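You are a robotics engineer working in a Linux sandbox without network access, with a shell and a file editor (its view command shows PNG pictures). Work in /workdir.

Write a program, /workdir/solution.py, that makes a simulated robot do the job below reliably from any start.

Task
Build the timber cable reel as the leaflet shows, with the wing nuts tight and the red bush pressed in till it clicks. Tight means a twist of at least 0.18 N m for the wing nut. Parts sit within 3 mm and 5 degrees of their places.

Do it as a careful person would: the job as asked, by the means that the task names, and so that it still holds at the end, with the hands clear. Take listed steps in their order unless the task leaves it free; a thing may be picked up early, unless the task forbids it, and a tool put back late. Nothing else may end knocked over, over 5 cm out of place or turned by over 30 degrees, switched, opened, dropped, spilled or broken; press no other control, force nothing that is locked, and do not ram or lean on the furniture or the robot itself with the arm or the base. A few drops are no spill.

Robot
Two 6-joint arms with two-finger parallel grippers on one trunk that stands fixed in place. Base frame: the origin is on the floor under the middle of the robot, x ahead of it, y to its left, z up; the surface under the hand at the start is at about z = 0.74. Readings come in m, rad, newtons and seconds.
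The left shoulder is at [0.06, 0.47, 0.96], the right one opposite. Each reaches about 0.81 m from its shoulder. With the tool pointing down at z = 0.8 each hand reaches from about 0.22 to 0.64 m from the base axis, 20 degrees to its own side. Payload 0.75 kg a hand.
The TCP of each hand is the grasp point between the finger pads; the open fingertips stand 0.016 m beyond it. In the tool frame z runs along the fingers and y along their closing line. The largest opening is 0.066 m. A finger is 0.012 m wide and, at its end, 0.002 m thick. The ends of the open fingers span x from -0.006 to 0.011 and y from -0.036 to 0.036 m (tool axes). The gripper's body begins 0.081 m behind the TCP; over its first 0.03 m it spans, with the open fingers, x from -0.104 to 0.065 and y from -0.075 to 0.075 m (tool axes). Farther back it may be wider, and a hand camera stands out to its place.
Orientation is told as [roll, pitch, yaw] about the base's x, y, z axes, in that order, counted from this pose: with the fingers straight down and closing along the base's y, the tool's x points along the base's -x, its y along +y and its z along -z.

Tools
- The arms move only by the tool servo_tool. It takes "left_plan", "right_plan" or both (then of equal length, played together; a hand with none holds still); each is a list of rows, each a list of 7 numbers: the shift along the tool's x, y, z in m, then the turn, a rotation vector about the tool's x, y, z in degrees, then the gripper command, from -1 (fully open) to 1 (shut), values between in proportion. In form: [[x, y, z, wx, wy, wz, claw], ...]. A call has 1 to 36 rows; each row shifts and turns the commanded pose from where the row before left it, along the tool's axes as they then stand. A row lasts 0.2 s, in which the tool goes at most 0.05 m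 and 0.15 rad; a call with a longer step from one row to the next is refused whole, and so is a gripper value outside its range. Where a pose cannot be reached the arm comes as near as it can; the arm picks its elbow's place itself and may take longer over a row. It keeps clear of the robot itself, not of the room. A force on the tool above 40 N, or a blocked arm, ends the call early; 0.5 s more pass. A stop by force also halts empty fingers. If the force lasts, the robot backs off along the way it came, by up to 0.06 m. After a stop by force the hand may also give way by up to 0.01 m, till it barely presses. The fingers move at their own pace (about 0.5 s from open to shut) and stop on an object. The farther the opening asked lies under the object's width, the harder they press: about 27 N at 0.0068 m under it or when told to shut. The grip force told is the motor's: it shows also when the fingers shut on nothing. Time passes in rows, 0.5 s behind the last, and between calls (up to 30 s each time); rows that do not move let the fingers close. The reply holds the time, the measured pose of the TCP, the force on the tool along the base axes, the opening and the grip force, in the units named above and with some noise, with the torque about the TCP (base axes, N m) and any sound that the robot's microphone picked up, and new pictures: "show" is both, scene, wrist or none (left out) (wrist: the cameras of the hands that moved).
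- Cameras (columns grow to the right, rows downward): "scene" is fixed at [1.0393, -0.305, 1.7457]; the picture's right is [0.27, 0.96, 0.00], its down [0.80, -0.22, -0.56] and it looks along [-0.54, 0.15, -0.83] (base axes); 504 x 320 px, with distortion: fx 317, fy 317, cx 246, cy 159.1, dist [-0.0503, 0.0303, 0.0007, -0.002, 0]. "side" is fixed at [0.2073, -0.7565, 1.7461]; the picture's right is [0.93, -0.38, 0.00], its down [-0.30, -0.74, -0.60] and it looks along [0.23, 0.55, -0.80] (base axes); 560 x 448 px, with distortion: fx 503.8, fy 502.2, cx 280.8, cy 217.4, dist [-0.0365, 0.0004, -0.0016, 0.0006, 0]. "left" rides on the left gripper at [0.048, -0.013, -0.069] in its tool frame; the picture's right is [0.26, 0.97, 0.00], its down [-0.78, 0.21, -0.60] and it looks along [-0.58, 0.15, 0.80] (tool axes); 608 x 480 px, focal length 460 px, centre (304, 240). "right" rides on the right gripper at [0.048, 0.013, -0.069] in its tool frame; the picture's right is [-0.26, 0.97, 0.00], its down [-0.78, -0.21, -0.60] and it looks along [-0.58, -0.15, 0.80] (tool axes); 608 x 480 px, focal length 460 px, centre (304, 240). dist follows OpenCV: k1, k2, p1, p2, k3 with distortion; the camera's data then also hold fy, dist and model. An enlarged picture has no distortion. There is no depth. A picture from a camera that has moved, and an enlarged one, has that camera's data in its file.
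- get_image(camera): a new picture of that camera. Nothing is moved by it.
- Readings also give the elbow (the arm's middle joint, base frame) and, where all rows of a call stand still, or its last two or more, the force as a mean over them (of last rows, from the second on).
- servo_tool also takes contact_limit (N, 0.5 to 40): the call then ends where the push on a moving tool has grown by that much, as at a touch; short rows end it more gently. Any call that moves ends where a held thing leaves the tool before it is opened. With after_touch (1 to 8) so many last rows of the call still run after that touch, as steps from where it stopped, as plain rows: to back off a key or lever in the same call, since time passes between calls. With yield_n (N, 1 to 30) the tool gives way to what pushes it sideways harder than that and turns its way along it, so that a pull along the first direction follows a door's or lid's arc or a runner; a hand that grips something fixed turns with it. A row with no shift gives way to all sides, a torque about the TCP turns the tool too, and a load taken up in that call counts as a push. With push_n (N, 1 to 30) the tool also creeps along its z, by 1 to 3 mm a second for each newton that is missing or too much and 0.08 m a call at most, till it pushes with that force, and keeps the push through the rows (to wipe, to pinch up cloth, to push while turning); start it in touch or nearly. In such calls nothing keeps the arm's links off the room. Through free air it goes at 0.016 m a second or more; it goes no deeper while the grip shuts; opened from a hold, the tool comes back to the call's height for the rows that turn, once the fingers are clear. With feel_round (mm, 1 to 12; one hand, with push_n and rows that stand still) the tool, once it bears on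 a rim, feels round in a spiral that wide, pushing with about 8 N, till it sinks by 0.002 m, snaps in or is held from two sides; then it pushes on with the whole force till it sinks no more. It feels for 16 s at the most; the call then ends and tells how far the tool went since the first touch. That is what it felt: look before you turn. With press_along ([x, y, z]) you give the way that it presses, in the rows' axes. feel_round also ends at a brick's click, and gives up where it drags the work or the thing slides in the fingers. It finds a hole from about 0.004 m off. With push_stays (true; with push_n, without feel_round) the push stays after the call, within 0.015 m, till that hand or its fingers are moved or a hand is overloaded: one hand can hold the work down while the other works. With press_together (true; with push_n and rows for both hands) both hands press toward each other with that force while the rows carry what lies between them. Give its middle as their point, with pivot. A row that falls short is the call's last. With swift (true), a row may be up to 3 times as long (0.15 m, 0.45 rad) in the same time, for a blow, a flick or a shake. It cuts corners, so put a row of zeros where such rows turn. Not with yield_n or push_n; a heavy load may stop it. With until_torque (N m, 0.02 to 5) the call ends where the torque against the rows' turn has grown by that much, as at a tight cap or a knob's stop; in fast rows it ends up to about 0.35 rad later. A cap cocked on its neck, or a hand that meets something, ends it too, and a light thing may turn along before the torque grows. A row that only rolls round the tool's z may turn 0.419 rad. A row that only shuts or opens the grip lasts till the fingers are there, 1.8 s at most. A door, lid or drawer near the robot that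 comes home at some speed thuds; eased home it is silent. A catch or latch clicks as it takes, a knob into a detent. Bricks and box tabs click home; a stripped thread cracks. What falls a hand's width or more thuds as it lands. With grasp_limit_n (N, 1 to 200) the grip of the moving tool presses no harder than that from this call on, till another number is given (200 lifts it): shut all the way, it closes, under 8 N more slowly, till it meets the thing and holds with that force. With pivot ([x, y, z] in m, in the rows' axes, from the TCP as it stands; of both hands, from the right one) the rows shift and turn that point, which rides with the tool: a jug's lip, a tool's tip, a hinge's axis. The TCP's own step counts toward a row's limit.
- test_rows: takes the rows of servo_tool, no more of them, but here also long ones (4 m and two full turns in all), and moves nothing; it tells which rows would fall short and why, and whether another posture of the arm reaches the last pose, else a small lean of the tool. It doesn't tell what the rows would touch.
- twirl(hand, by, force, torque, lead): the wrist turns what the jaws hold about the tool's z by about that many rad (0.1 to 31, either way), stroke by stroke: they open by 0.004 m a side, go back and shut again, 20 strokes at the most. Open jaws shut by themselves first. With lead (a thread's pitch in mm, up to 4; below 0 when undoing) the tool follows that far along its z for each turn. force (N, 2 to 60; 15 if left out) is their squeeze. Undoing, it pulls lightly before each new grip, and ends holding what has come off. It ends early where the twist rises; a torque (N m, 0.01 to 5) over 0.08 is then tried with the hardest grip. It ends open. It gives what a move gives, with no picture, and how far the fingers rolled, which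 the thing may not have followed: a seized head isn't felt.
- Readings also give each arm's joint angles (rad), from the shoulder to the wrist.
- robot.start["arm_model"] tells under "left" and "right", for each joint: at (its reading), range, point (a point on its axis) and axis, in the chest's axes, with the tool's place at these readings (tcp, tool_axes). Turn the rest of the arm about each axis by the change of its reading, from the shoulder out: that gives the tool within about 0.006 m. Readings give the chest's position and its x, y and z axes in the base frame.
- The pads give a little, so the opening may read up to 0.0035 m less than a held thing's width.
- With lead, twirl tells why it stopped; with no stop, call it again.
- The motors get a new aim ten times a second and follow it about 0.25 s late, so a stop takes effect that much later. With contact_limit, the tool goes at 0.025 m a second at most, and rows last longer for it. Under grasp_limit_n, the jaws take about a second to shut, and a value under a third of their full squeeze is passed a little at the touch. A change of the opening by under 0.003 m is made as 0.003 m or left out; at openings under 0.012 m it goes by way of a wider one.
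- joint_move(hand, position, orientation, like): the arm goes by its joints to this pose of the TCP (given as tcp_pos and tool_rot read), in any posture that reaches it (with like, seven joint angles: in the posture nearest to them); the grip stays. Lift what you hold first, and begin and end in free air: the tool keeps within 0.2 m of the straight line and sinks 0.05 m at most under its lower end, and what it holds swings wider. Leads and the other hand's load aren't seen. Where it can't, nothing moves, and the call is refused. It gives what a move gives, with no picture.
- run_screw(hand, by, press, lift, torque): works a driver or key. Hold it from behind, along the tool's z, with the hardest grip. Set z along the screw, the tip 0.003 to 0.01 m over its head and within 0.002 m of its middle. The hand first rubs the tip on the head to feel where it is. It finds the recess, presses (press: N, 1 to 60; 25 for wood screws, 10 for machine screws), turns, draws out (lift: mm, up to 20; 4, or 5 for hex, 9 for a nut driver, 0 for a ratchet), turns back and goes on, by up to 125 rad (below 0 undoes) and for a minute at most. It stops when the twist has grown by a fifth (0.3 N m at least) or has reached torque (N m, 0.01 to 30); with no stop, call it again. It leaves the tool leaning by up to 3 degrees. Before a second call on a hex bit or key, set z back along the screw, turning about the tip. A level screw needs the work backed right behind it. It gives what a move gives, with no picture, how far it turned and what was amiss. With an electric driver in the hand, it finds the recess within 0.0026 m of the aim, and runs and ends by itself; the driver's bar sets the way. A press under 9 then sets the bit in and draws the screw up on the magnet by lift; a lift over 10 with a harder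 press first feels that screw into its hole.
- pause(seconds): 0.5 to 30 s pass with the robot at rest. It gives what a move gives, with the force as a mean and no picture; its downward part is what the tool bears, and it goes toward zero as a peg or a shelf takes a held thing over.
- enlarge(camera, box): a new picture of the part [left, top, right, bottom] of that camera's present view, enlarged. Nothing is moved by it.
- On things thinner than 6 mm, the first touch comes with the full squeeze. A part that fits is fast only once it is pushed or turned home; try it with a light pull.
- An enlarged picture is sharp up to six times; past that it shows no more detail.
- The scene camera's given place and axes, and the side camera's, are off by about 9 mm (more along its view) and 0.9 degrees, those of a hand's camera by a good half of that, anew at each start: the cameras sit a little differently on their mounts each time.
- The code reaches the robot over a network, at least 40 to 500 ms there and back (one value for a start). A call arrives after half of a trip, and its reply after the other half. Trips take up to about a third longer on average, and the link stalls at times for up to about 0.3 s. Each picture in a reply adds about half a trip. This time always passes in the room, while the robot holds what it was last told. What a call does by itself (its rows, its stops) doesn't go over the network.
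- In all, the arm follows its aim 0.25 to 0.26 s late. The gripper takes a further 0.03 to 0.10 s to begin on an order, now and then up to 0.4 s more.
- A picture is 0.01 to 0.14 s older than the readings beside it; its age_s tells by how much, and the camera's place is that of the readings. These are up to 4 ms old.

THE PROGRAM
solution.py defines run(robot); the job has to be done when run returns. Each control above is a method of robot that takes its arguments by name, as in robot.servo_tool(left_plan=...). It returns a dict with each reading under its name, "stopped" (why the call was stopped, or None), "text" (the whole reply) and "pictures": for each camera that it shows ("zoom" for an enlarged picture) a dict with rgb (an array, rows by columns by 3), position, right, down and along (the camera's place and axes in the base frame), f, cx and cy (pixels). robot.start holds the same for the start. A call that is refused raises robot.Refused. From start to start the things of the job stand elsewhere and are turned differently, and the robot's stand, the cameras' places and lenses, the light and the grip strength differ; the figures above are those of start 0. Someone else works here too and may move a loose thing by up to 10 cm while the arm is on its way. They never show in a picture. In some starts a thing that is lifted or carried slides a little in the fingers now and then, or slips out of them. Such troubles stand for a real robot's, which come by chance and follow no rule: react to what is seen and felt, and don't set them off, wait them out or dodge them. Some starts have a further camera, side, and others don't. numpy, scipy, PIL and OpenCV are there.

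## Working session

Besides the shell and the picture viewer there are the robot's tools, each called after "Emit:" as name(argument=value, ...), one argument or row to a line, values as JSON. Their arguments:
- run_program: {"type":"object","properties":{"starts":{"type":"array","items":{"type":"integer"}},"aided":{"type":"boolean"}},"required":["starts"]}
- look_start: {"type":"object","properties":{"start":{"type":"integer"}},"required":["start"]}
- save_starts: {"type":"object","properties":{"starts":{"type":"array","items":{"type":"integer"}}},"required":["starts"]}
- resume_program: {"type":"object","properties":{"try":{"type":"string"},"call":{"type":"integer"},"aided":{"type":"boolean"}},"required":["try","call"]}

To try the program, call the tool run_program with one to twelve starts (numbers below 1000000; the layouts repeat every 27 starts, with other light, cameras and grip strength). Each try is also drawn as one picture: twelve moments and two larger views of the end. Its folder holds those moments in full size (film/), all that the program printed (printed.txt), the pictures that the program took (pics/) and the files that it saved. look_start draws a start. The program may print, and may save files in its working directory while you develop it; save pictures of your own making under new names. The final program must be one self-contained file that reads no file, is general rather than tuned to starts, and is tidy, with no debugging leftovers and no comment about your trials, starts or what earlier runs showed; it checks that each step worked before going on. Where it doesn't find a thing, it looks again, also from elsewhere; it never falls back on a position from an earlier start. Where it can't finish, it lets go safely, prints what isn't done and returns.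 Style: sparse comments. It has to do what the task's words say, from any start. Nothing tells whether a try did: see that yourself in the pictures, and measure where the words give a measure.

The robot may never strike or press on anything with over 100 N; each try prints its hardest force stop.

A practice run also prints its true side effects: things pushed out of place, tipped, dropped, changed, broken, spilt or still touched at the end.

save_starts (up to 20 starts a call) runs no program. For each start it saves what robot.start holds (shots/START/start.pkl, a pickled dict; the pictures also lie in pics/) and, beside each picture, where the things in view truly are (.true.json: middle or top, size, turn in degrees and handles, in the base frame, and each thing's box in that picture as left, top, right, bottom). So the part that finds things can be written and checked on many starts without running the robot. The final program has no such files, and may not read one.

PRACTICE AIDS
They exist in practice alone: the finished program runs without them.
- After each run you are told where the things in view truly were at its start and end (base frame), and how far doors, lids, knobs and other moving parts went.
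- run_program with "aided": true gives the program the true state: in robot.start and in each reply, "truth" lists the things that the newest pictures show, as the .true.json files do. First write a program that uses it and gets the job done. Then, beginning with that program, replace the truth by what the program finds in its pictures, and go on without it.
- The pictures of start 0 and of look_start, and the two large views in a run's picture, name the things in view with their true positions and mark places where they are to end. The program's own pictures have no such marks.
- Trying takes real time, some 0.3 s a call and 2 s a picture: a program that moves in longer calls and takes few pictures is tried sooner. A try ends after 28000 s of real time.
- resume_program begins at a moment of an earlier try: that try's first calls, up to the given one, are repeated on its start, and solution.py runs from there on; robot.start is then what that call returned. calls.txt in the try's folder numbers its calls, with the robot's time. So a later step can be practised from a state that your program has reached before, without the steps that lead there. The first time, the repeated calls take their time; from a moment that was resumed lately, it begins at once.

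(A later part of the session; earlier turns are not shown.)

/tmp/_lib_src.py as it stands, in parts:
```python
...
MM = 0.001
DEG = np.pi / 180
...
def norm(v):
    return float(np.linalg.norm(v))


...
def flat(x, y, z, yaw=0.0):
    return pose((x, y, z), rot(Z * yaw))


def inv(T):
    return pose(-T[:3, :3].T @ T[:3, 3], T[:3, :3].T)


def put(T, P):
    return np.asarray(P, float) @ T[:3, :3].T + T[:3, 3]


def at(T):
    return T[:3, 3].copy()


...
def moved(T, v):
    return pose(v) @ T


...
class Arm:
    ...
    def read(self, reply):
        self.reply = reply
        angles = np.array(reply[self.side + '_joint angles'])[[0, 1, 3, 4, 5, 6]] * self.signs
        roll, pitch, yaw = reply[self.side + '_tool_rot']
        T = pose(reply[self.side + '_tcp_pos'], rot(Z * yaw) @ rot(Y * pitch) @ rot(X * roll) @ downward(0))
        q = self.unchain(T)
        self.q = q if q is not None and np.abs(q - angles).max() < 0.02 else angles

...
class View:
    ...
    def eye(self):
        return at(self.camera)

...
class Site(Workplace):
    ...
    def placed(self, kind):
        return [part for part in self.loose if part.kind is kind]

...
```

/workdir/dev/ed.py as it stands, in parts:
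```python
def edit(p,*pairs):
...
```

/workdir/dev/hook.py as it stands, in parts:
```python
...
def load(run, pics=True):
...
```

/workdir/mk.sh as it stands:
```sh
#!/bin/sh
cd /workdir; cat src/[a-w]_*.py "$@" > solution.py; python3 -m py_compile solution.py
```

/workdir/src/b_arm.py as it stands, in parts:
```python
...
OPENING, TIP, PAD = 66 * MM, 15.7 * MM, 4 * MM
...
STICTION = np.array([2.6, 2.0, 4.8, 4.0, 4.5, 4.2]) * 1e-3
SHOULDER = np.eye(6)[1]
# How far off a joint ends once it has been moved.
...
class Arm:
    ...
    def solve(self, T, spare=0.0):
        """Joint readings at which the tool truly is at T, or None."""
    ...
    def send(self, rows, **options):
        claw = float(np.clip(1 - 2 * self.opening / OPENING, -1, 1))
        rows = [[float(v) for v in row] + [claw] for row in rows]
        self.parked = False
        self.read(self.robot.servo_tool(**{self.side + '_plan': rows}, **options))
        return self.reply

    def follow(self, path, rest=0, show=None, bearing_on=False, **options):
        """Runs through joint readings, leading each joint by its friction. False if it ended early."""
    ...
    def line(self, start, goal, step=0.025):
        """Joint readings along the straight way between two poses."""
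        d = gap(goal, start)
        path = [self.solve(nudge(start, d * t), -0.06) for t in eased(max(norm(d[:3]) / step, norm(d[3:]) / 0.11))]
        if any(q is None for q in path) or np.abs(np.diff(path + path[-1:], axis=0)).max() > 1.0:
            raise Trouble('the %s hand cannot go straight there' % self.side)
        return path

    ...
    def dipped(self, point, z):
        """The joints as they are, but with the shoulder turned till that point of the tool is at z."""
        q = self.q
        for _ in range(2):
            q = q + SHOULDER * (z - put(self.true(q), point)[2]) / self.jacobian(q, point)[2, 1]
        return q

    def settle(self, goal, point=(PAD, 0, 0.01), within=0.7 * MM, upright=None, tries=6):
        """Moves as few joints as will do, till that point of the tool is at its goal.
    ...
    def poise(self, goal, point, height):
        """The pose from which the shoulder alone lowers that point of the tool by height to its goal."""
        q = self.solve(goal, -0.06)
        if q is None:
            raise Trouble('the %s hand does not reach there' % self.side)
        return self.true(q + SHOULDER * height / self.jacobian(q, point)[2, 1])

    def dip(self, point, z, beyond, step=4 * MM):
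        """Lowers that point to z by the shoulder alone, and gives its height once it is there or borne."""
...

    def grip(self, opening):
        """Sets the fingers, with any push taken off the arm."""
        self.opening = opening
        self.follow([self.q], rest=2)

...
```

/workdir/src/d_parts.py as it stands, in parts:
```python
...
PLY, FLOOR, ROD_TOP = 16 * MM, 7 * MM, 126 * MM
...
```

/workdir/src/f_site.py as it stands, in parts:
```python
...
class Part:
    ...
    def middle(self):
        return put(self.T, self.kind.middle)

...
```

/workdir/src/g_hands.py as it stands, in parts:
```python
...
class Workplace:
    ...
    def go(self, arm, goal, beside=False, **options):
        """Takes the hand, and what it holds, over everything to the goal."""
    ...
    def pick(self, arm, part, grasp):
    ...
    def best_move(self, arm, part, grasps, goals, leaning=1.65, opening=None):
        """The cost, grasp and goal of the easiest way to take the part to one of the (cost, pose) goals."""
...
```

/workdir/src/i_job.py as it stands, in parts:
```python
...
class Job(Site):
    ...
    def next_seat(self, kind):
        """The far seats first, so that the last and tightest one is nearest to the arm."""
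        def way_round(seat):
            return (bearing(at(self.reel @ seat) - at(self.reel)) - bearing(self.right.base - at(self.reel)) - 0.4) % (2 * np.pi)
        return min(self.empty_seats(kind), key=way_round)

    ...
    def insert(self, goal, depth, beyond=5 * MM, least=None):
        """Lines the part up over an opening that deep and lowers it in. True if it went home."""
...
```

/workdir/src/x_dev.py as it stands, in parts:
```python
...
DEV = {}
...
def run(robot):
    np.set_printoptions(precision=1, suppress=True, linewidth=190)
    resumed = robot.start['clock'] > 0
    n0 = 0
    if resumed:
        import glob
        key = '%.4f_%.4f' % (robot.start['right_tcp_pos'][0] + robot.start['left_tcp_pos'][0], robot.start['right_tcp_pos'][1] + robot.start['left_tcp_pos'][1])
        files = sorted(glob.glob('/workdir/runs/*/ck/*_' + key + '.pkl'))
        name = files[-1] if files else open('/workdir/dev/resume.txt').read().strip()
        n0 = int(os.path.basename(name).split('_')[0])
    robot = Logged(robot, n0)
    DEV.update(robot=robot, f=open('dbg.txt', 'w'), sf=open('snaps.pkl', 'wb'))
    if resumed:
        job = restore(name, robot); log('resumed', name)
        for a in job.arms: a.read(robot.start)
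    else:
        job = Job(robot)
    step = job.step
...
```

```bash
cd /workdir && cat src/i_job.py src/d_parts.py
```

```text
# ---------------------------------------------------------------- building

SEATS = {TUBE: [flat(0, 0, FLOOR)],
         STAVE: [flat(0, 0, FLOOR, a) @ pose(X * 72.5 * MM) for a in np.arange(22.5, 360, 45) * DEG],
         UPPER: [UPPER_SEAT],
         WASHER: [pose(rod + Z * DECK) for rod in RODS],
         NUT: [pose(rod + Z * (DECK + 4 * MM)) for rod in RODS],
         BUSH: [flat(0, 0, DECK + 8.5 * MM)]}


class Job(Site):
    def empty_seats(self, kind):
        return [seat for seat in SEATS[kind]
                if not any(other is kind and norm(at(taken) - at(seat)) < 0.01 for other, taken in self.built)]

    def next_seat(self, kind):
        """The far seats first, so that the last and tightest one is nearest to the arm."""
        def way_round(seat):
            return (bearing(at(self.reel @ seat) - at(self.reel)) - bearing(self.right.base - at(self.reel)) - 0.4) % (2 * np.pi)
        return min(self.empty_seats(kind), key=way_round)

    def fetch(self, kind, seat, turns, leaning, opening=None):
        """Takes such a part in the right hand, for the seat under one of those turns; None if it is only brought nearer."""
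        parts = sorted(self.placed(kind), key=lambda part: norm(part.middle - self.right.base) + 0.1 * len(part.failed))
        if not parts:
            return self.search(kind)
        goals = [(0, self.reel @ seat @ flat(0, 0, 0, turn)) for turn in turns]
        grasps = [grasp for grasp in kind.grasps if grasp.tilt < leaning]
        cost, grasp, goal = self.best_move(self.right, parts[0], grasps, goals, leaning, opening)
        log('fetch', kind.name, round(cost, 2))
        if cost > 3 + parts[0].hops:
            return self.shift(parts[0])
        seat = inv(self.reel) @ goal
        self.pick(self.right, parts[0], grasp)
        return seat

    def aim(self, seat):
        """The tool's pose that seats the held part, by a look at both the part and the reel."""
        arm = self.right
        view = arm.look()
        held = self.see_held(arm, view)
        return self.sight_reel(view, [held]) @ seat @ inv(arm.held)

    def insert(self, goal, depth, beyond=5 * MM, least=None):
        """Lines the part up over an opening that deep and lowers it in. True if it went home."""
        arm, foot = self.right, at(self.right.held)
        entry = moved(goal, Z * (depth - 1 * MM))
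        above = arm.poise(entry, foot, 6 * MM)
        arm.follow(arm.line(arm.tool, moved(above, Z * 5 * MM), 0.012) + [arm.solve(above, -0.06)])
        arm.settle(entry, foot)
        level = put(entry, foot)[2]
        entered = arm.dip(foot, level - 5 * MM, 8 * MM) < level - 2.5 * MM
        left = arm.press(goal, beyond, 0.005) if entered else depth
        log('  insert', entered, gap(arm.tool @ arm.held, goal @ arm.held) * 1e3)
        self.check_hold(arm)
        if left > (least or 3.5 * MM):
            arm.glide(moved(arm.tool, Z * (depth + 6 * MM - arm.tool[2, 3] + goal[2, 3])), 0.01)
        return left <= (least or 3.5 * MM)

    def lower_in(self, seat, offset, depth, aim=None, **options):
        arm, aim = self.right, aim or self.aim
        self.go(arm, moved(self.reel @ seat @ inv(arm.held), offset), rest=1, show='wrist')
        goal = aim(seat)
        for attempt in range(4):
            if self.insert(moved(goal, heading(attempt * 2.4) * (attempt > 1) * 1.5 * MM), depth, **options):
                return
            arm.glide(moved(goal, offset), 0.015, rest=1, show='wrist')
            goal = aim(seat)
        raise Trouble('the %s does not go in' % arm.part.kind.name)

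    def leave(self, seat, room=6 * MM):
        """Lets the part go and checks that it sits in its seat."""
        arm, part = self.right, self.right.part
        self.check_hold(arm)
        self.let_go(arm, room)
        self.loose.remove(part)
        self.built.append((part.kind, seat))
        arm.opening = OPENING
        arm.follow([arm.q], rest=2, show='wrist')
        self.confirm(self.built[-1], arm.look())

    def sits(self, view, entry):
        """Whether this picture shows the built part in its seat."""
        kind, seat = entry
        reel = self.see_reel(view)
        if reel is None or kind is UPPER:
            return reel is not None and lean_of(reel) < 0.03 and abs(reel[2, 3] - BENCH) < 3.5 * MM
        built, self.built = self.built, [other for other in self.built if other is not entry]
        seen = self.see(view, Part(kind, reel @ seat, kind.rests[0]), 2 * MM)
        self.built = built
        if seen is None:
            return False
        miss = gap(seen @ pose(kind.middle), reel @ seat @ pose(kind.middle))
        log('  sits', kind.name, miss * 1e3)
        return norm(miss[:2]) < 3 * MM and abs(miss[2]) < 3.5 * MM

    def confirm(self, entry, view):
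        """Checks a built part in that picture, and if need be from other sides."""
        kind, seat = entry
        if self.sits(view, entry):
            return
        for turn in (0, 1.2, -1.2):
            view = self.view_of(self.right, put(self.reel @ seat, kind.middle), 0.22, turn)
            if view and self.sits(view, entry):
                return
        self.find_reel()
        self.built = [other for other in self.built if other is not entry]
        raise Lost(Part(kind, self.reel @ seat, kind.rests[0]), at(self.reel @ seat))

    def inspect(self, kinds):
        """Checks that the built parts of those kinds are all still in their seats."""
        self.find_reel()
        view = self.view_of(self.right, at(self.reel) + Z * DECK, 0.26) or self.right.look()
        for entry in list(self.built):
            if entry[0] in kinds:
                self.confirm(entry, view)

    def fit_tube(self, seat):
        seat = self.fetch(TUBE, seat, TURNS, 0.6)
        if seat is not None:
            self.lower_in(seat, Z * 0.03, PLY - FLOOR)
            self.leave(seat)

    def fit_stave(self, seat):
        seat = self.fetch(STAVE, seat, [0], 0.55, 0.025)
        if seat is not None:
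            self.lower_in(seat, Z * 0.022 + (self.reel @ seat)[:3, 0] * 0.014, PLY - FLOOR)
            self.leave(seat, 4 * MM)

    def aim_from_aside(self, seat):
        """Like aim, but the flange hides the reel from its own hand's camera, so the left one looks."""
        arm = self.right
        self.see_held(arm, arm.look())
        view = self.view_of(self.left, at(self.reel) + Z * 0.07, 0.36, lean=0.6, beside=True)
        if view is None:
            return self.reel @ seat @ inv(arm.held)
        held = arm.tool @ arm.held
        fit = Fit([view], UPPER.shape, held, [4 * MM, 4 * MM, 3 * MM, 0.02, 0.02, 0.02], (10, 6, 3, 2))
        reel = self.see_reel(view, [(UPPER.shape, fit.T)])
        log('  aside', round(fit.share, 2), fit.seen, gap(fit.T, held) * 1e3)
        snap('aside', view, [(UPPER.shape, fit.T)])
        if reel is None:
            raise Moved()
        if fit.share > 0.6:
            self.reel = moved(self.reel, (at(reel @ seat) - at(fit.T) - at(self.reel) + at(held)) * (1, 1, 0))
        return self.reel @ seat @ inv(arm.held)

    def fit_upper(self, seat):
        self.inspect([TUBE, STAVE])
        seat = self.fetch(UPPER, seat, np.arange(4) * np.pi / 2, 0.6)
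        if seat is not None:
            depth = ROD_TOP - seat[2, 3]
            self.lower_in(seat, Z * (depth + 0.014), depth, self.aim_from_aside, beyond=10 * MM)
            self.leave(seat)

    def fit_washer(self, seat):
        seat = self.fetch(WASHER, seat, TURNS, 0.2)
        if seat is not None:
            self.lower_in(seat, Z * 0.04, ROD_TOP - DECK, beyond=3 * MM)
            self.leave(seat)

    def fit_nut(self, seat):
        seat = self.fetch(NUT, seat, TURNS, 0.1)
        if seat is not None:
            raise SystemExit

    def fit_bush(self, seat):
        raise SystemExit

    def search(self, kind, place=None):
        """Looks for missing parts of that kind, lying in any way: first near that place, then all over."""
        levels = [0, 7 * MM, PLY] + [DECK] * self.decked
        rounds = [(arm, target, turn) for turn in (0, 0.9, -0.9) for arm in self.arms for target in self.lookouts(arm)]
        if place is not None:
            arm = min(self.arms, key=lambda arm: norm(place - arm.base))
            rounds = [(arm, np.r_[place[:2], BENCH], turn) for turn in (0, 0.9)] + sorted(
                rounds, key=lambda look: norm(look[1] - place) + abs(look[2]))
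        for arm, target, turn in rounds:
            view = self.view_of(arm, target, 0.38, turn)
            if view:
                found = find_parts([view], kind, kind.rests, BENCH + np.array(levels), None, self.on_reel(self.reel))
                self.enter(self.supported(part) for part in found)
                if not self.missing(kind):
                    return
        if not self.placed(kind):
            raise Trouble('a %s cannot be found' % kind.name)

    def supported(self, part):
        """The part, put on the level of what lies under it."""
        flanges = [(Shape(1).bulk(cylinder(RIM_RADIUS, 0, DECK if self.decked else PLY)), self.reel)]
        flanges += [(Shape(1).bulk(cylinder(RIM_RADIUS, 0, PLY)), other.T) for other in self.placed(UPPER)]
        level = np.maximum(np.minimum(self.ground, 8 * MM), paint(flanges))[cell_of(part.middle)]
        log('  supported', part.T[2, 3] - part.rest.T[2, 3] - BENCH, level)
        part.T = part.seated(part.T, BENCH + level)
        return part

    def step(self):
        """Does the next piece of the job. False once nothing is left."""
        if self.top is None:
            self.survey()
            return True
        if not self.built and norm((at(self.reel) - self.right.base)[:2]) > WITHIN_REACH:
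            self.bring_near()
            return True
        steps = self.fit_tube, self.fit_stave, self.fit_upper, self.fit_washer, self.fit_nut, self.fit_bush
        for kind, fit in zip(KINDS, steps):
            if self.empty_seats(kind):
                fit(self.next_seat(kind))
                return True
        return False

    def put_away(self, arm):
        """Sets down what the hand holds, at a free place."""
        part, room = arm.part, Room(self.heights(arm.part))
        goals = [(cost + (rest is not part.kind.rests[0]), flat(*spot, yaw) @ rest.T, rest)
                 for cost, spot in self.spots(part, {arm}) for yaw in TURNS for rest in {part.kind.rests[0], part.rest}]
        goals = [(cost + self.access(arm, room, goal @ inv(arm.held), arm.grasp.opening), goal, rest) for cost, goal, rest in goals]
        cost, goal, rest = min(goals, key=lambda goal: goal[0], default=[np.inf] * 3)
        if cost == np.inf:
            raise Trouble('there is no room to set the %s down' % part.kind.name)
        self.set_down(arm, goal, rest)

    def recover(self, trouble):
        """Gets the hands clear and finds out how things stand."""
        for arm in self.arms:
            if arm.part is None and not arm.parked:
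                arm.grip(min(max(arm.width + 0.012, arm.opening), OPENING))
                arm.glide(arm.raised(arm.tool @ BACK, 0), 0.015)
        if isinstance(trouble, Lost) and trouble.part in self.loose:
            self.loose.remove(trouble.part)
        if isinstance(trouble, Moved):
            self.find_reel()
        for arm in self.arms:
            if arm.part is not None:
                self.put_away(arm)
        if isinstance(trouble, Lost):
            self.search(trouble.part.kind, trouble.place)

    def work(self):
        trouble = None
        for _ in range(6):
            try:
                if trouble:
                    self.recover(trouble)
                while self.step():
                    pass
                return
            except Trouble as error:
                log('TROUBLE', repr(error))
                print(error)
                trouble = error


# ---------------------------------------------------------------- the hand

KNUCKLE = np.array([(-32, 0, -45), (-32, 11, -45), (21, 3, -45), (21, 28, -45)]) * MM
FINGER = np.vstack([box((-0.85, 8.7), (0, 1.65), (15.7,)), KNUCKLE])
FINGER_SHADE = np.vstack([FINGER, KNUCKLE - Z * 17 * MM])


def fingers(points, width):
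    return [(points + Y * width / 2) * (1, side, 1) for side in (-1, 1)]


def skin(corners, step):
    """Points on the faces of a convex body."""
    found = []
    for a, b, c in corners[ConvexHull(corners).simplices]:
        n = int(max(norm(b - a), norm(c - a), norm(c - b)) / step * 1.5) + 1
        found += [a + (b - a) * i / n + (c - a) * j / n for i in range(n + 1) for j in range(n + 1 - i)]
    found = np.vstack([corners, found])
    return found[np.union1d(np.arange(len(corners)), np.unique(np.round(found / step), axis=0, return_index=True)[1])]


def finger_edges():
    """The outline of the open fingers' ends, as their own camera sees it."""
    shape = Shape(2 * MM)
    ends = np.array([(9, 1.65, 15.7), (15.15, 14.4, -14.3), (-1, 0, 15.7), (-11.15, 2.67, -14.3), (9, 0, 15.7)]) * MM
    for points in fingers(ends, OPENING):
        shape.line(points[0], points[1]).line(points[2], points[3]).line(points[2], points[4], 1 * MM)
    return shape, np.vstack(fingers(ends[[2, 4]], OPENING))


FINGER_EDGES, FINGER_TIPS = finger_edges()
FINGER_SKIN = skin(FINGER, 4 * MM)
PALM_SKIN = np.vstack([skin(piece, 12 * MM) for piece in (
    box((-27, 17), (-75, 75), (-75, -105)), box((38, 64), (-36, 36), (-68, -100)),
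    box((-112, -30), (-30, 30), (-96, -145)), cylinder(42 * MM, -0.24, -0.1))])
KNUCKLE_SKIN = skin(box((-28, 21), (0, 24), (-45, -75)), 10 * MM)


class Grasp:
    """The tool's pose on a part, with the pads on contact and the fingertips bite beyond it."""

    def __init__(self, contact, closing, pointing, width, bite, room=6 * MM, cost=0.0, aside=0.0):
        R = np.stack([np.cross(closing, pointing), closing, pointing], 1)
        self.T = pose(contact - R @ (PAD + aside, 0, TIP - bite), R)
        self.contact, self.width, self.cost = np.asarray(contact, float), width, cost
        self.opening = min(width + 2 * room, OPENING)
        self.tilt = float(np.arccos(np.clip(-pointing[2], -1, 1)))


def fan(closings, tilts):
    """Closing and pointing directions, leaning from straight down about the closing line."""
    return [(n, rot(n * tilt * DEG) @ -Z, tilt * DEG) for n in closings for tilt in tilts]


AROUND = [heading(a) for a in np.arange(0, 360, 30) * DEG]


# ---------------------------------------------------------------- the parts (origins at their feet)

PLY, FLOOR, ROD_TOP = 16 * MM, 7 * MM, 126 * MM
DECK = 114 * MM
RIM_RADIUS = 120.25 * MM
RODS = polygon(56 * MM, 0, 4, np.pi / 4)


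class Rest:
    """A way to lie on a flat top, with the outline seen from above at that level."""

    def __init__(self, T, level, outlines, span=0, step=15, play=None, rolls=(0,)):
        self.T, self.level, self.yaws = T, level, np.arange(0, span or 1, step) * DEG
        self.play, self.rolls = np.array(play or ((-12, -6, 0, 6, 12) if span else (0,))) * DEG, np.array(rolls) * DEG
        self.extent = float(np.linalg.norm(outlines[0][:, :2], axis=1).max())
        self.outline = Shape(max(1.2 * MM, self.extent / 30))
        for corners in outlines:
            self.outline.loop(corners * (1, 1, 0))


class Kind:
    def __init__(self, name, count, shape, colour, weight, rests, grasps, is_round=False, close_up=None):
        self.name, self.count, self.shape, self.colour, self.weight = name, count, shape, colour, weight
        self.rests, self.grasps, self.is_round, self.close_up = rests, grasps, is_round, close_up or shape
        corners = np.vstack(shape.hulls)
        self.middle = (corners.min(0) + corners.max(0)) / 2
        self.radius = float(np.linalg.norm(corners - self.middle, axis=1).max())
        self.skin = np.vstack([skin(hull, max(8 * MM, self.radius / 6)) for hull in shape.hulls])


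def annulus(outer, inner):
    return [polygon(outer, 0, 24), polygon(inner, 0, 16)[::-1]]


def oblong(length, width):
    return [np.array([(1, 1, 0), (-1, 1, 0), (-1, -1, 0), (1, -1, 0)]) * (length, width, 0) / 2]


def octagon(apothem, z):
    return polygon(apothem / np.cos(np.pi / 8), z, 8)


def rod_end(shape, rod, low, top):
    return shape.ring(2.8 * MM, top, rod, 1.2 * MM).drum(3.9 * MM, low, top - 3 * MM, rod).bulk(
        cylinder(4 * MM, low, top) + rod)


def lower_flange():
    shape = Shape(7 * MM).ring(RIM_RADIUS, PLY, step=4 * MM).ring(83.3 * MM, PLY).loop(octagon(61.9 * MM, PLY))
    shape.ring(81.4 * MM, 13.8 * MM, facing=(-1, 0.7)).ring(81.4 * MM, FLOOR, facing=(-1, -0.15))
    shape.loop(octagon(63.8 * MM, 13.8 * MM), facing=(1, 0.7)).loop(octagon(63.8 * MM, FLOOR), facing=(1, -0.15))
    shape.ring(14.5 * MM, PLY, step=4 * MM).ring(10.4 * MM, FLOOR, step=4 * MM, facing=(-1, 0))
    for rod in RODS:
        rod_end(shape, rod, 99 * MM, ROD_TOP).drum(3.9 * MM, PLY, 99 * MM, rod, sides=False)
    return shape.bulk(cylinder(RIM_RADIUS, 0, PLY))


def upper_flange():
    shape = Shape(3 * MM).ring(RIM_RADIUS, PLY, step=5 * MM).ring(RIM_RADIUS, 0.3 * MM, step=8 * MM, facing=(1, -0.1))
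    shape.ring(20 * MM, 31.6 * MM).ring(13.25 * MM, 31.6 * MM).ring(20 * MM, PLY, facing=(1, -0.1))
    arrow = np.array([(-24, 99.8), (8, 99.8), (8, 105), (26, 97), (8, 89), (8, 94.2), (-24, 94.2)])
    for k, rod in enumerate(RODS):
        shape.ring(4.6 * MM, PLY, rod, 1.5 * MM)
        shape.loop(put(flat(0, 0, PLY, k * np.pi / 2), np.c_[arrow, np.zeros(7)] * MM), 6 * MM)
    shape.drum(20 * MM, PLY, 31.6 * MM).drum(RIM_RADIUS, 0, PLY, sides=False)
    grasps = [Grasp(Z * 25 * MM, n, a, 40 * MM, 6.5 * MM - 5 * MM * abs(tilt), 9 * MM)
              for n, a, tilt in fan(AROUND, (0, -15, 15, 30))]
    rest = Rest(np.eye(4), PLY, [polygon(RIM_RADIUS, 0, 48)], play=range(-45, 45, 3))
    return Kind('upper flange', 1, shape, 'wood', 3.5, [rest], grasps)


def tube():
    length = 114 * MM
    shape = Shape(5 * MM).drum(12.9 * MM, 0, length).ring(12.9 * MM, 0.7 * MM, step=3 * MM, facing=(1, -0.1))
    for z, up in ((length, 1), (0, -1)):
        shape.ring(12.2 * MM, z, step=2 * MM, facing=(0, up)).ring(10.4 * MM, z, step=2 * MM, facing=(0, up))
    rests = [Rest(np.eye(4), length, [polygon(10 * MM, 0, 24)[::-1]]),
             Rest(pose((-length / 2, 0, 13 * MM), rot(Y * np.pi / 2)), 13 * MM, oblong(length, 24 * MM), 180, 5)]
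    grasps = [Grasp(Z * (length - 12 * MM), n, a, 26 * MM, 8 * MM, 8 * MM)
              for n, a, _ in fan(AROUND, (0, -15, 15, -30, 30, -45, 45, -60, 60, -75, 75))]
    return Kind('tube', 1, shape, 'steel', 1.0, rests, grasps, True)


def stave_profile(inset, z):
    a = np.linspace(-1, 1, 9) * np.arcsin((30.4 * MM - 1.2 * inset) / (81.5 * MM - inset))
    back = [heading(b) * (81.5 * MM - inset) - X * 73.05 * MM for b in a]
    face = [np.array([inset - 8.45 * MM, side * (26.05 * MM - 0.67 * inset), 0]) for side in (1, -1)]
    return np.array(back + face) + Z * z


def stave():
    """Its x points out of the reel, through the rounded back."""
    top, shoulder, foot = stave_profile(0.65 * MM, 0.1), stave_profile(0, 98.4 * MM), stave_profile(0, 1.2 * MM)
    shape = Shape(4 * MM).loop(top, 2.5 * MM, (-1, -0.45)).loop(shoulder, 2.5 * MM, (1, 0.45))
    close_up = Shape(2 * MM).loop(top, 1.5 * MM).loop(shoulder, 1.2 * MM, (1, 0.45))
    for version in (shape, close_up):
        version.loop(foot, facing=(1, 0)).solid(np.vstack([top, shoulder, stave_profile(0, 0)]))
        for k in (0, 8, 9, 10):
            version.line(foot[k], shoulder[k])
    rests = [Rest(np.eye(4), 99 * MM, [shoulder], 360, 10)]
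    for side, level, width in ((-1, 10.5 * MM, 60 * MM), (1, 16 * MM, 52 * MM)):
        T = pose((-side * 0.05, 0, 8.1 * MM), rot(Y * side * np.pi / 2))
        rests.append(Rest(T, level, oblong(0.1, width), 180, 5))
    # Leaning forward, the hand's camera sees the stave's foot.
    grasps = [Grasp(Z * 89 * MM, n, a, 16.2 * MM, 7 * MM, cost=1.2 * (tilt <= 0))
              for n, a, tilt in fan((X, -X), range(-75, 76, 15))]
    grasps += [Grasp((2 * MM, 0, 80 * MM), n, a, 59.7 * MM, 3 * MM, cost=1.5)
               for n, a, tilt in fan((Y, -Y), range(-90, 91, 15)) if abs(tilt) > 0.7]
    return Kind('stave', 8, shape, 'wood', 0.4, rests, grasps, close_up=close_up)


def washer():
    shape = Shape(1.5 * MM).ring(11.7 * MM, 4 * MM).ring(5.15 * MM, 4 * MM).drum(12 * MM, 0, 4 * MM, sides=False)
    shape.ring(12 * MM, 0.3 * MM, step=3 * MM, facing=(1, -0.1))
    grasps = [Grasp(Z * 2 * MM, n, a, 24 * MM, (2 - 1.8 * abs(np.sin(tilt))) / np.cos(tilt) * MM,
                    aside=3 * MM * np.sign(tilt)) for n, a, tilt in fan(AROUND, (0, -15, 15, -30, 30, 40))]
    return Kind('washer', 4, shape, 'steel', 0.1, [Rest(np.eye(4), 4 * MM, annulus(11.7 * MM, 5.15 * MM))], grasps, True)


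def wing_nut():
    """Its x runs along the wings."""
    wing = np.array([(7.7, 2.7), (14, 7), (17, 14), (16, 20), (12.4, 21), (5.8, 10)]) * MM
    shape = Shape(1.6 * MM).ring(7.9 * MM, 0.5 * MM).ring(7.9 * MM, 9.5 * MM).drum(7.9 * MM, 0, 10 * MM)
    shape.ring(5.1 * MM, 10 * MM, facing=(0, 1)).ring(5.1 * MM, 0, facing=(0, -1))
    for side in (-1, 1):
        faces = [np.c_[side * wing[:, 0], np.full(6, y), wing[:, 1]] for y in (-1.75 * MM, 1.75 * MM)]
        shape.solid(np.vstack(faces))
        for face in faces:
            for a, b in zip(face, face[1:]):
                shape.line(a, b)
    half = np.c_[np.vstack([(7.9 * MM, 0), wing]) - (0, 10.5 * MM), np.zeros(7)]
    lying = pose((0, -10.5 * MM, 8 * MM), rot(-X * np.pi / 2))
    rests = [Rest(np.eye(4), 10 * MM, annulus(7.7 * MM, 5.1 * MM), 180),
             Rest(lying, 10 * MM, [np.vstack([half, half[::-1] * (-1, 1, 1)])], 360, 15, rolls=range(-20, 21, 10))]
    grasps = [Grasp(Z * 14.5 * MM, n, a, 34 * MM, bite * MM, 5 * MM, cost) for bite, cost in ((4.5, 0), (1.5, 1))
              for n, a, _ in fan((X, -X), range(-105, 106, 15))]
    grasps += [Grasp(Z * 14.5 * MM, n, -Z, 34 * MM, 8 * MM, 5 * MM, aside=-PAD) for n in (X, -X)]
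    return Kind('wing nut', 4, shape, 'steel', 0.1, rests, grasps)


def bush():
    top = 14.5 * MM
    shape = Shape(2.5 * MM).ring(19.2 * MM, top).ring(10 * MM, top, facing=(0, 1)).drum(19.2 * MM, 7.5 * MM, top)
    shape.ring(19.2 * MM, 7.5 * MM, facing=(1, -0.1)).drum(12.8 * MM, 0, 7.5 * MM, sides=False)
    grasps = [Grasp(Z * 11.5 * MM, n, a, 38.4 * MM, 3 * MM, 7 * MM) for n, a, _ in fan(AROUND, (0, -15, 15, -30, 30, 45))]
    return Kind('bush', 1, shape, 'red', 0.1, [Rest(np.eye(4), top, annulus(19.2 * MM, 10 * MM))], grasps, True)


RIM = Shape(5 * MM).ring(RIM_RADIUS, PLY)
OUTLINE = Shape(5 * MM).ring(RIM_RADIUS, PLY, facing=(-1, 0)).ring(RIM_RADIUS, 0.5 * MM, facing=(1, 0))
LOWER = lower_flange()
KINDS = TUBE, STAVE, UPPER, WASHER, NUT, BUSH = tube(), stave(), upper_flange(), washer(), wing_nut(), bush()
```

Emit:
resume_program(
  try="014_start0",
  call=567,
  aided=true,
)

```text
start 0: the program crashed; ended at 1150 s after 0 calls; force stops 0; side effects: none; picture: runs/015_start0/film.png
truly, at the start (base frame, m): lower flange middle [0.445, -0.088, 0.803], turned -9.0 degrees; spindle tube middle [0.594, -0.295, 0.797], turned -57.0 degrees; upper flange middle [0.575, -0.482, 0.756], turned -167.0 degrees; stave middle [0.485, 0.107, 0.796], turned -90.0 degrees; stave middle [0.485, 0.159, 0.796], turned -90.0 degrees; stave middle [0.485, 0.211, 0.796], turned -90.0 degrees; stave middle [0.485, 0.263, 0.796], turned -90.0 degrees; stave middle [0.58, 0.107, 0.796], turned -90.0 degrees; stave middle [0.58, 0.159, 0.796], turned -90.0 degrees; stave middle [0.58, 0.211, 0.796], turned -90.0 degrees; stave middle [0.58, 0.263, 0.796], turned -90.0 degrees; thick washer middle [0.325, 0.095, 0.758], turned -90.0 degrees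; thick washer middle [0.325, 0.155, 0.758], turned -90.0 degrees; thick washer middle [0.325, 0.215, 0.758], turned -90.0 degrees; thick washer middle [0.325, 0.275, 0.758], turned -90.0 degrees; wing nut middle [0.301, 0.355, 0.748], turned 60.0 degrees
truly, at the end (base frame, m): lower flange middle [0.404, -0.176, 0.803], turned 1.0 degrees; spindle tube middle [0.404, -0.176, 0.804], turned -57.0 degrees; upper flange middle [0.404, -0.176, 0.854], turned -179.0 degrees; stave middle [0.377, -0.243, 0.797], turned -112.0 degrees; stave middle [0.433, -0.242, 0.797], turned -66.0 degrees; stave middle [0.47, -0.147, 0.797], turned 24.0 degrees; stave middle [0.376, -0.11, 0.797], turned 113.0 degrees; stave middle [0.471, -0.203, 0.797], turned -21.0 degrees; stave middle [0.431, -0.109, 0.797], turned 68.0 degrees; stave middle [0.337, -0.149, 0.797], turned 159.0 degrees; stave middle [0.338, -0.205, 0.797], turned -156.0 degrees; thick washer middle [0.444, -0.215, 0.856], turned -68.0 degrees; thick washer middle [0.443, -0.136, 0.856], turned -71.0 degrees; thick washer middle [0.364, -0.138, 0.856], turned -91.0 degrees; thick washer middle [0.365, -0.216, 0.856], turned -101.0 degrees; wing nut middle [0.301, 0.355, 0.748], turned 60.0 degrees
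Traceback (most recent call last):
  File "solution.py", line 2083, in run
    name = files[-1] if files else open('/workdir/dev/resume.txt').read().strip()
                                   ~~~~^^^^^^^^^^^^^^^^^^^^^^^^^^^
FileNotFoundError: [Errno 2] No such file or directory: '/workdir/dev/resume.txt'
```

```bash
cd /workdir && ls runs/014_start0/ runs/014_start0/ck | tail -20; tail -12 runs/014_start0/calls.txt | cut -c1-200; tail -30 runs/014_start0/dbg.txt; cat dev/hook.py; ls runs/015_start0
```

```text
0229_0.7399_0.3367.pkl
0246_0.5912_-0.5148.pkl
0263_0.6779_0.4035.pkl
0280_0.5765_-0.5014.pkl
0299_0.6526_0.4014.pkl
0318_0.5888_-0.5210.pkl
0336_0.5925_0.3402.pkl
0352_0.5934_-0.5164.pkl
0370_0.5928_0.3151.pkl
0383_0.7807_0.0483.pkl
0397_0.6704_-0.1787.pkl
0415_0.5520_-0.5150.pkl
0437_0.7070_0.2884.pkl
0455_0.5541_-0.5114.pkl
0474_0.6991_0.3669.pkl
0493_0.5534_-0.5108.pkl
0513_0.6241_0.3602.pkl
0530_0.5544_-0.5152.pkl
0548_0.6239_0.2818.pkl
0567_0.6426_-0.5491.pkl
567 1149.8 s servo_tool
568 1154.0 s servo_tool
569 1157.8 s servo_tool
570 1159.3 s servo_tool
571 1160.4 s servo_tool
572 1161.3 s servo_tool
573 1162.5 s servo_tool
574 1163.4 s servo_tool
575 1164.3 s servo_tool
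576 1165.3 s servo_tool
577 1166.6 s servo_tool
578 1168.2 s servo_tool
554 1130   settle 3 [ 0.6  0.4 -0.4  3.7  1.5  2.5] 0.4
556 1132   settle 1 [-0.7  0.5  0.4 -1.7  4.1  3.4] -0.4
557 1134   grip 32.6 26.9 [ 0.6 -0.5 -0.4  1.7 -4.1 -3.4]
558 1135 set left [356. -88. 854.] q [-0.8  0.9  1.  -1.1  1.1  1.8]
559 1140   held [0.4, 0.57, 0.58, 0.49, 0.43] 107 [  0.8  -0.3   3.1   5.8 -45.9 -16. ]
562 1144   settle 2 [ 0.3 -0.3  1.3 -3.2 -3.1  7.5] -1.3
565 1147   touch 7.0 [ 0.6 -0.5 -0.1 -2.4  8.7  4.4]
567 1150 === step 14 cpu 64 pics 114
567 1150 fetch wing nut 0.09
567 1150 pick right wing nut [356.5 -88.6 854. ] tilt 0 q [ 0.9  0.5  1.4  0.   1.2 -0.2]
569 1158   see wing nut 0.76 134 [ 1.  -0.9  0.1 -1.  -0.1 22.5]
572 1161   settle 2 [-0.2  0.6  2.  11.   7.4 -1.1] -2.1
576 1165   settle 3 [-0.2  0.4 -0.2 -1.3 -1.1  0.6] 0.2
577 1167   grip 32.6 26.9 [ 0.2 -0.4  0.2  1.3  1.1 -0.6]
578 1168 Traceback (most recent call last):
  File "solution.py", line 2034, in run
    elif hasattr(job, 'work'): job.work()
                               ~~~~~~~~^^
  File "solution.py", line 1952, in work
    while self.step():
          ~~~~~~~~~^^
  File "solution.py", line 2030, in stepped
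    return step()
  File "solution.py", line 1915, in step
    fit(self.next_seat(kind))
    ~~~^^^^^^^^^^^^^^^^^^^^^^
  File "solution.py", line 1872, in fit_nut
    raise SystemExit
SystemExit

import pickle, time
class Logged:
    """Wraps the robot and logs every call."""
    def __init__(s, robot, n0=0):
        s._r=robot; s.start=robot.start; s.Refused=robot.Refused; s.n=n0; s._f=open('log.pkl','wb'); s.t0=time.time(); s.npic=0
        s._dump('start',{},robot.start)
    def _dump(s,name,k,r):
        s.last=r; s.clock=r.get('clock',getattr(s,'clock',0))
        q={a:b for a,b in r.items() if a!='pictures'}
        q['pictures']={c:{a:b for a,b in p.items() if a!='rgb'} for c,p in r.get('pictures',{}).items()}
        for c in q['pictures']: q['pictures'][c]['sum']=int(r['pictures'][c]['rgb'][::7,::7].sum()); s.npic+=1
        pickle.dump((s.n,name,k,q),s._f); s._f.flush()
    def __getattr__(s,name):
        f=getattr(s._r,name)
        def g(**k):
            r=f(**k); s.n+=1; s._dump(name,k,r); return r
        return g
def load(run, pics=True):
    import glob, cv2, os, json, numpy as np
    d=run if '/' in run else '/workdir/runs/'+run
    L=[]
    with open(d+'/log.pkl','rb') as f:
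        while True:
            try: L.append(pickle.load(f))
            except EOFError: break
    files={}
    for j in sorted(glob.glob(d+'/pics/*.json'),key=lambda x:int(os.path.basename(x).split('_')[0])):
        if j.endswith('true.json'): continue
        files.setdefault(os.path.basename(j).split('_')[1][:-5],[]).append((j[:-5]+'.png',json.load(open(j))))
    for n,name,k,r in L:
        for c,p in r['pictures'].items():
            fl=files.get(c,[])
            for i,(fn,js) in enumerate(fl):
                if np.allclose(js['position'],p['position'],atol=1e-6) and abs(js['cx']-p['cx'])<.06 and abs(js.get('age_s',0)-p.get('age_s',0))<1e-6:
                    p['file']=fn; del fl[:i+1]; break
    return L
def pic(p):
    import cv2
    q=dict(p); q['rgb']=cv2.imread(p['file'])[...,::-1].copy(); return q
calls.txt
film
film.png
printed.txt
solution.py
```

```bash
cd /workdir && cat runs/015_start0/calls.txt | tail -3; cat runs/015_start0/printed.txt; python3 - <<'E'
import sys; sys.path.insert(0,'dev')
from hook import load
L=load('014_start0')
n,name,k,r=L[567]
print(n,r['clock'],r['right_tcp_pos'],r['left_tcp_pos'])
for n,name,k,r in L[560:572]:
    if 'truth' in r and r['pictures']: print(n,[(t['name'],t['centre']) for t in r['truth'] if t['name'] in('wing nut','lower flange','thick washer')])
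E
python3 - <<'E'
import re
s=open('/workdir/src/x_dev.py').read()
old=s[s.index("        key = '%.4f_%.4f'"):s.index("        n0 = int(")]
new='''        key = np.array([robot.start['right_tcp_pos'][i] + robot.start['left_tcp_pos'][i] for i in (0, 1)])
        print('key', key * 1e3, robot.start['clock'])
        want = open('/workdir/dev/resume.txt').read().split()
        name = glob.glob('/workdir/runs/%s/ck/%04d_*.pkl' % (want[0], int(want[1])))[0]
        print(name)
'''
open('/workdir/src/x_dev.py','w').write(s.replace(old,new))
E
echo "014_start0 567" > dev/resume.txt; ./mk.sh src/x_dev.py src/y_exp.py
```

```text
565 1146.9 s servo_tool
566 1148.3 s servo_tool
567 1149.8 s servo_tool
Traceback (most recent call last):
  File "solution.py", line 2083, in run
    name = files[-1] if files else open('/workdir/dev/resume.txt').read().strip()
                                   ~~~~^^^^^^^^^^^^^^^^^^^^^^^^^^^
FileNotFoundError: [Errno 2] No such file or directory: '/workdir/dev/resume.txt'
567 1149.8 [0.2616, -0.4955, 1.029] [0.381, -0.0536, 0.896]
569 [('lower flange', [0.404, -0.176, 0.803]), ('thick washer', [0.444, -0.215, 0.856]), ('thick washer', [0.443, -0.136, 0.856]), ('thick washer', [0.364, -0.138, 0.856]), ('thick washer', [0.365, -0.216, 0.856]), ('wing nut', [0.301, 0.355, 0.748])]
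```

Emit:
resume_program(
  try="014_start0",
  call=567,
  aided=true,
)

```text
start 0: the program ran to its end; ended at 1216 s after 26 calls; force stops 0; side effects: none; picture: runs/016_start0/film.png
truly, at the start (base frame, m): lower flange middle [0.445, -0.088, 0.803], turned -9.0 degrees; spindle tube middle [0.594, -0.295, 0.797], turned -57.0 degrees; upper flange middle [0.575, -0.482, 0.756], turned -167.0 degrees; stave middle [0.485, 0.107, 0.796], turned -90.0 degrees; stave middle [0.485, 0.159, 0.796], turned -90.0 degrees; stave middle [0.485, 0.211, 0.796], turned -90.0 degrees; stave middle [0.485, 0.263, 0.796], turned -90.0 degrees; stave middle [0.58, 0.107, 0.796], turned -90.0 degrees; stave middle [0.58, 0.159, 0.796], turned -90.0 degrees; stave middle [0.58, 0.211, 0.796], turned -90.0 degrees; stave middle [0.58, 0.263, 0.796], turned -90.0 degrees; thick washer middle [0.325, 0.095, 0.758], turned -90.0 degrees; thick washer middle [0.325, 0.155, 0.758], turned -90.0 degrees; thick washer middle [0.325, 0.215, 0.758], turned -90.0 degrees; thick washer middle [0.325, 0.275, 0.758], turned -90.0 degrees; wing nut middle [0.301, 0.355, 0.748], turned 60.0 degrees
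truly, at the end (base frame, m): lower flange middle [0.404, -0.177, 0.803], turned 1.0 degrees; spindle tube middle [0.404, -0.177, 0.804], turned -57.0 degrees; upper flange middle [0.404, -0.177, 0.854], turned -179.0 degrees; stave middle [0.377, -0.244, 0.797], turned -112.0 degrees; stave middle [0.376, -0.111, 0.797], turned 113.0 degrees; stave middle [0.471, -0.204, 0.797], turned -22.0 degrees; stave middle [0.431, -0.11, 0.797], turned 68.0 degrees; stave middle [0.338, -0.15, 0.797], turned 158.0 degrees; thick washer middle [0.444, -0.216, 0.856], turned -69.0 degrees; thick washer middle [0.443, -0.137, 0.856], turned -71.0 degrees; thick washer middle [0.364, -0.138, 0.856], turned -91.0 degrees; thick washer middle [0.365, -0.217, 0.856], turned -101.0 degrees; wing nut middle [0.301, 0.355, 0.748], turned 60.0 degrees; wing nut middle [0.444, -0.216, 0.874], turned -24.0 degrees; wing nut middle [0.433, 0.378, 0.748], turned 82.0 degrees; wing nut middle [0.534, 0.35, 0.748], turned -72.0 degrees
  0.1 24.2]
dip -0.06337422097602019
dipped z 890.4 q6 -2.710 w 32.6 F [-7.5, -4.3, 10.7] Tz -0.03 None [(0.875, 0, 96.0)]
turn z 889.9 q6 -1.367 w 32.6 F [-0.9, -1.0, 12.6] Tz 0.04 None [(0.875, 0, 19.0)]
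turn z 889.6 q6 -0.009 w 32.6 F [-3.3, -2.0, 9.6] Tz 0.07 None [(0.875, 0, -59.0)]
turn z 889.2 q6 1.354 w 32.6 F [-3.8, -3.4, 10.7] Tz 0.09 None [(0.875, 0, -137.0)]
turn z 888.7 q6 2.721 w 32.6 F [-0.3, 0.6, 10.4] Tz 0.05 None [(0.874, 0, 145.0)]
clock: 1186.7
left_tcp_pos: [0.261, 0.5017, 1.0279]
left_tool_rot: [0.023, -0.056, -0.323]
left_contact_force: [2.1, -0.2, 0.1]
left_wrist_torque: [-0.01, -0.05, 0.02]
left_width: 0.0464
left_grasp_force: 0.1
left_joint angles: [-0.162, -0.557, 0.0, 2.19, 0.005, 1.449, -0.485]
left_elbow: [-0.0459, 0.4531, 1.2462]
right_tcp_pos: [0.4439, -0.2147, 0.8887]
right_tool_rot: [-0.016, 0.016, -2.154]
right_contact_force: [-0.3, 0.6, 10.4]
right_wrist_torque: [-0.09, 0.18, 0.05]
right_width: 0.0326
right_grasp_force: 27.0
right_joint angles: [0.578, 0.445, 0.0, 1.524, 0.024, 1.162, 2.721]
right_elbow: [0.213, -0.3701, 1.205]
right joints allow a turn about the tool's z of: [0.175, -5.76]
chest position: [-0.0001, 0.0002, 0.9599]
chest axes: [[1.0, 0.0, 0.0002], [0.0, 1.0, 0.0], [-0.0002, 0.0, 1.0]]
open z 888.7 q6 2.723 w 43.6 F [4.1, 1.9, 1.0] Tz 0.03 None [(0.874, 0, 145.0)]
back z 883.2 q6 -0.403 w 43.6 F [-3.3, -1.9, 1.4] Tz 0.0 None [(0.874, 0, 145.0)]
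twirl z 880.2 q6 0.920 w 15.2 F [1.4, 0.9, 4.6] Tz 0.05 the grip shut on nothing 
clock: 1214.1
left_tcp_pos: [0.2607, 0.5019, 1.0279]
left_tool_rot: [0.024, -0.056, -0.323]
left_contact_force: [1.2, 1.0, -0.5]
left_mean force: [0.8, 0.0, 0.05]
left_wrist_torque: [-0.01, -0.01, 0.04]
left_width: 0.0464
left_grasp_force: 0.1
left_joint angles: [-0.162, -0.559, 0.0, 2.19, 0.005, 1.449, -0.485]
left_elbow: [-0.0469, 0.452, 1.2461]
right_tcp_pos: [0.4436, -0.2147, 0.8802]
right_tool_rot: [0.014, 0.029, -0.363]
right_contact_force: [1.4, 0.9, 4.6]
right_mean force: [1.64, 1.22, 3.64]
right_wrist_torque: [-0.27, 0.16, 0.05]
right_width: 0.0152
right_grasp_force: 17.3
right_joint angles: [0.572, 0.464, 0.0, 1.524, 0.035, 1.159, 0.92]
right_elbow: [0.2181, -0.3678, 1.2011]
chest position: [-0.0, 0.0002, 0.9599]
chest axes: [[1.0, 0.0, 0.0001], [0.0, 1.0, 0.0], [-0.0001, 0.0, 1.0]]
fingers rolled: 2.967
strokes: 2
stopped: the grip shut on nothing
after z 880.2 q6 0.920 w 44.0 F [2.7, 2.1, 1.4] Tz -0.03 None [(0.874, 0, -24.0)]
built 14 calls 593 pics 10 cpu 2 clock 1215.7
```

```bash
cd /workdir && cat runs/016_start0/dbg.txt | tail -14; cat dev/ed.py; cd dev && python3 - <<'E'
from ed import edit
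edit('b_arm.py','''    def grip(self, opening):''','''    def roll(self, angle, pace=0.4, **options):
        """Turns the last joint alone, by pace a row. False if it ended early."""
        aim, count = self.q + self.slack + ROLL * angle, int(abs(angle) / pace) + 1
        stopped = self.send([ROLL * angle / DEG / count] * count, **options)['stopped']
        self.slack = np.zeros(6) if stopped else aim - self.q
        return not stopped

    def grip(self, opening):''','SHOULDER = np.eye(6)[1]','SHOULDER, ROLL = np.eye(6)[[1, 5]]')
edit('d_parts.py','34 * MM, 8 * MM, 5 * MM, aside=-PAD','34 * MM, 10 * MM, 5 * MM, aside=-PAD')
E
cd /workdir; cat > src/y_exp.py <<'E'
def rep(tag, arm):
    r = arm.reply
    print(tag, 'p', at(arm.tool) * 1e3, 'q6 %.3f' % r['right_joint angles'][6], 'w %.1f' % (r['right_width'] * 1e3), 'F', r['right_contact_force'], 'Tz', r['right_wrist_torque'][2], r['stopped'], r.get('sound', ''), 'sl', arm.slack * 1e3,
          [(t['centre'], t['yaw']) for t in r.get('truth', []) if t['name'] == 'wing nut' and t['centre'][2] > .85] if r['pictures'] else '', file=DEV['f'], flush=True)
def experiment(job):
    arm = job.right; robot = job.robot
    part = min(job.placed(NUT), key=lambda p: norm(p.middle - arm.base) - 5 * p.middle[2])
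    seat = job.next_seat(NUT)
    goals = [(0, job.reel @ seat)]
    cost, grasp, goal = job.best_move(arm, part, NUT.grasps[-2:], goals)
    job.pick(arm, part, grasp)
    top = moved(seat, Z * (ROD_TOP - seat[2, 3]))
    best = min(((abs(q[5] + 2.6), a) for a in np.arange(0, 360, 3) * DEG for q in [arm.solve(job.reel @ top @ flat(0, 0, 0, a) @ inv(arm.held))] if q is not None))
    top = top @ flat(0, 0, 0, best[1])
    job.go(arm, moved(job.reel @ top @ inv(arm.held), Z * 0.025), rest=1, show='wrist')
    goal = job.aim(top); foot = at(arm.held); print('foot', foot * 1e3)
    entry = moved(goal, -Z * 1 * MM)
    above = arm.poise(entry, foot, 6 * MM)
    arm.follow(arm.line(arm.tool, moved(above, Z * 5 * MM), 0.012) + [arm.solve(above, -0.06)])
    arm.settle(entry, foot)
    level = put(goal, foot)[2]
    print('dip', (arm.dip(foot, level - 4 * MM, 4 * MM) - level) * 1e3)
    rep('dipped', arm)
    arm.roll(5.2, until_torque=0.15, show='wrist'); rep('turned', arm)
    q = arm.q; z = put(arm.tool, foot)[2]
    arm.follow([arm.dipped(foot, z + 4 * MM)], bearing_on=True); rep('pulled', arm)
    arm.follow([q]); rep('eased', arm)
    for k in range(14):
        arm.grip(0.044); rep('open', arm)
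        arm.roll(1.5 - np.pi - arm.q[5] if k else -np.pi); rep('back', arm)
        arm.opening = 0; arm.send([np.zeros(6)] * 2); rep('shut', arm)
        ok = arm.roll(np.pi, 0.2, until_torque=0.15, show='wrist'); rep('turn', arm)
        if not ok or arm.width < 0.025: break
        back = arm.q[5]
        globals()['x'] = back
        break
    for k in range(14):
        arm.grip(0.044); rep('open', arm)
        arm.roll(-np.pi); rep('back', arm)
        arm.opening = 0; arm.send([np.zeros(6)] * 2); rep('shut', arm)
        ok = arm.roll(np.pi, 0.2, until_torque=0.15, show='wrist'); rep('turn', arm)
        if not ok or arm.width < 0.025: break
    print(arm.reply['text'][-600:])
    arm.send([np.zeros(6)] * 3); rep('rest', arm)
    if arm.q[5] > 2.2:
        arm.grip(0.044); arm.roll(-np.pi); arm.opening = 0; arm.send([np.zeros(6)] * 2); rep('shut', arm)
    for k in range(12):
        arm.roll(0.02); rep('more', arm)
        if arm.reply['right_wrist_torque'][2] > 0.55 or arm.width < 0.03: break
    arm.grip(0.044); arm.send([np.zeros(6)], show='wrist'); rep('open', arm)
E
./mk.sh src/x_dev.py src/y_exp.py
```

```text
567 1150 resumed /workdir/runs/014_start0/ck/0567_0.6426_-0.5491.pkl
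567 1150 pick right wing nut [356.5 -88.6 854. ] tilt 0 q [ 0.9  0.5  1.4  0.   1.2 -0.2]
569 1158   see wing nut 0.79 147 [ 0.9 -0.8  0.3 -1.1 -1.8 22.4]
573 1162   settle 3 [-0.2 -0.7 -0.5  1.4  7.  -0.3] 0.5
578 1167   settle 4 [-0.5 -0.6 -1.7  6.3  3.3  0.5] 1.7
579 1168   grip 32.6 27.0 [ 0.4  0.7  1.7 -6.3 -3.3 -0.5]
581 1175   held [0.91, 0.91, 0.92, 0.89, 0.73] 111 [-0.3  0.  -0.6  0.1  0.3  6.3]
581 1175   reel 0.82 142 [  0.1  -0.2   0.   -0.4   1.4 -11.7]
582 1177   settle 0 [-0.5  0.3  0.  -4.4 -7.3 -6.7] 6.8
584 1179   dip 4.0 3.9
def edit(p,*pairs):
    p='/workdir/src/'+p; s=open(p).read()
    for a,b in zip(pairs[::2],pairs[1::2]):
        if isinstance(a,tuple):
            i=s.index(a[0]); j=s.index(a[1],i+1) if a[1] else len(s); s=s[:i]+b+s[j:]
        else:
            assert s.count(a)==1,(s.count(a),a); s=s.replace(a,b)
    open(p,'w').write(s)
```

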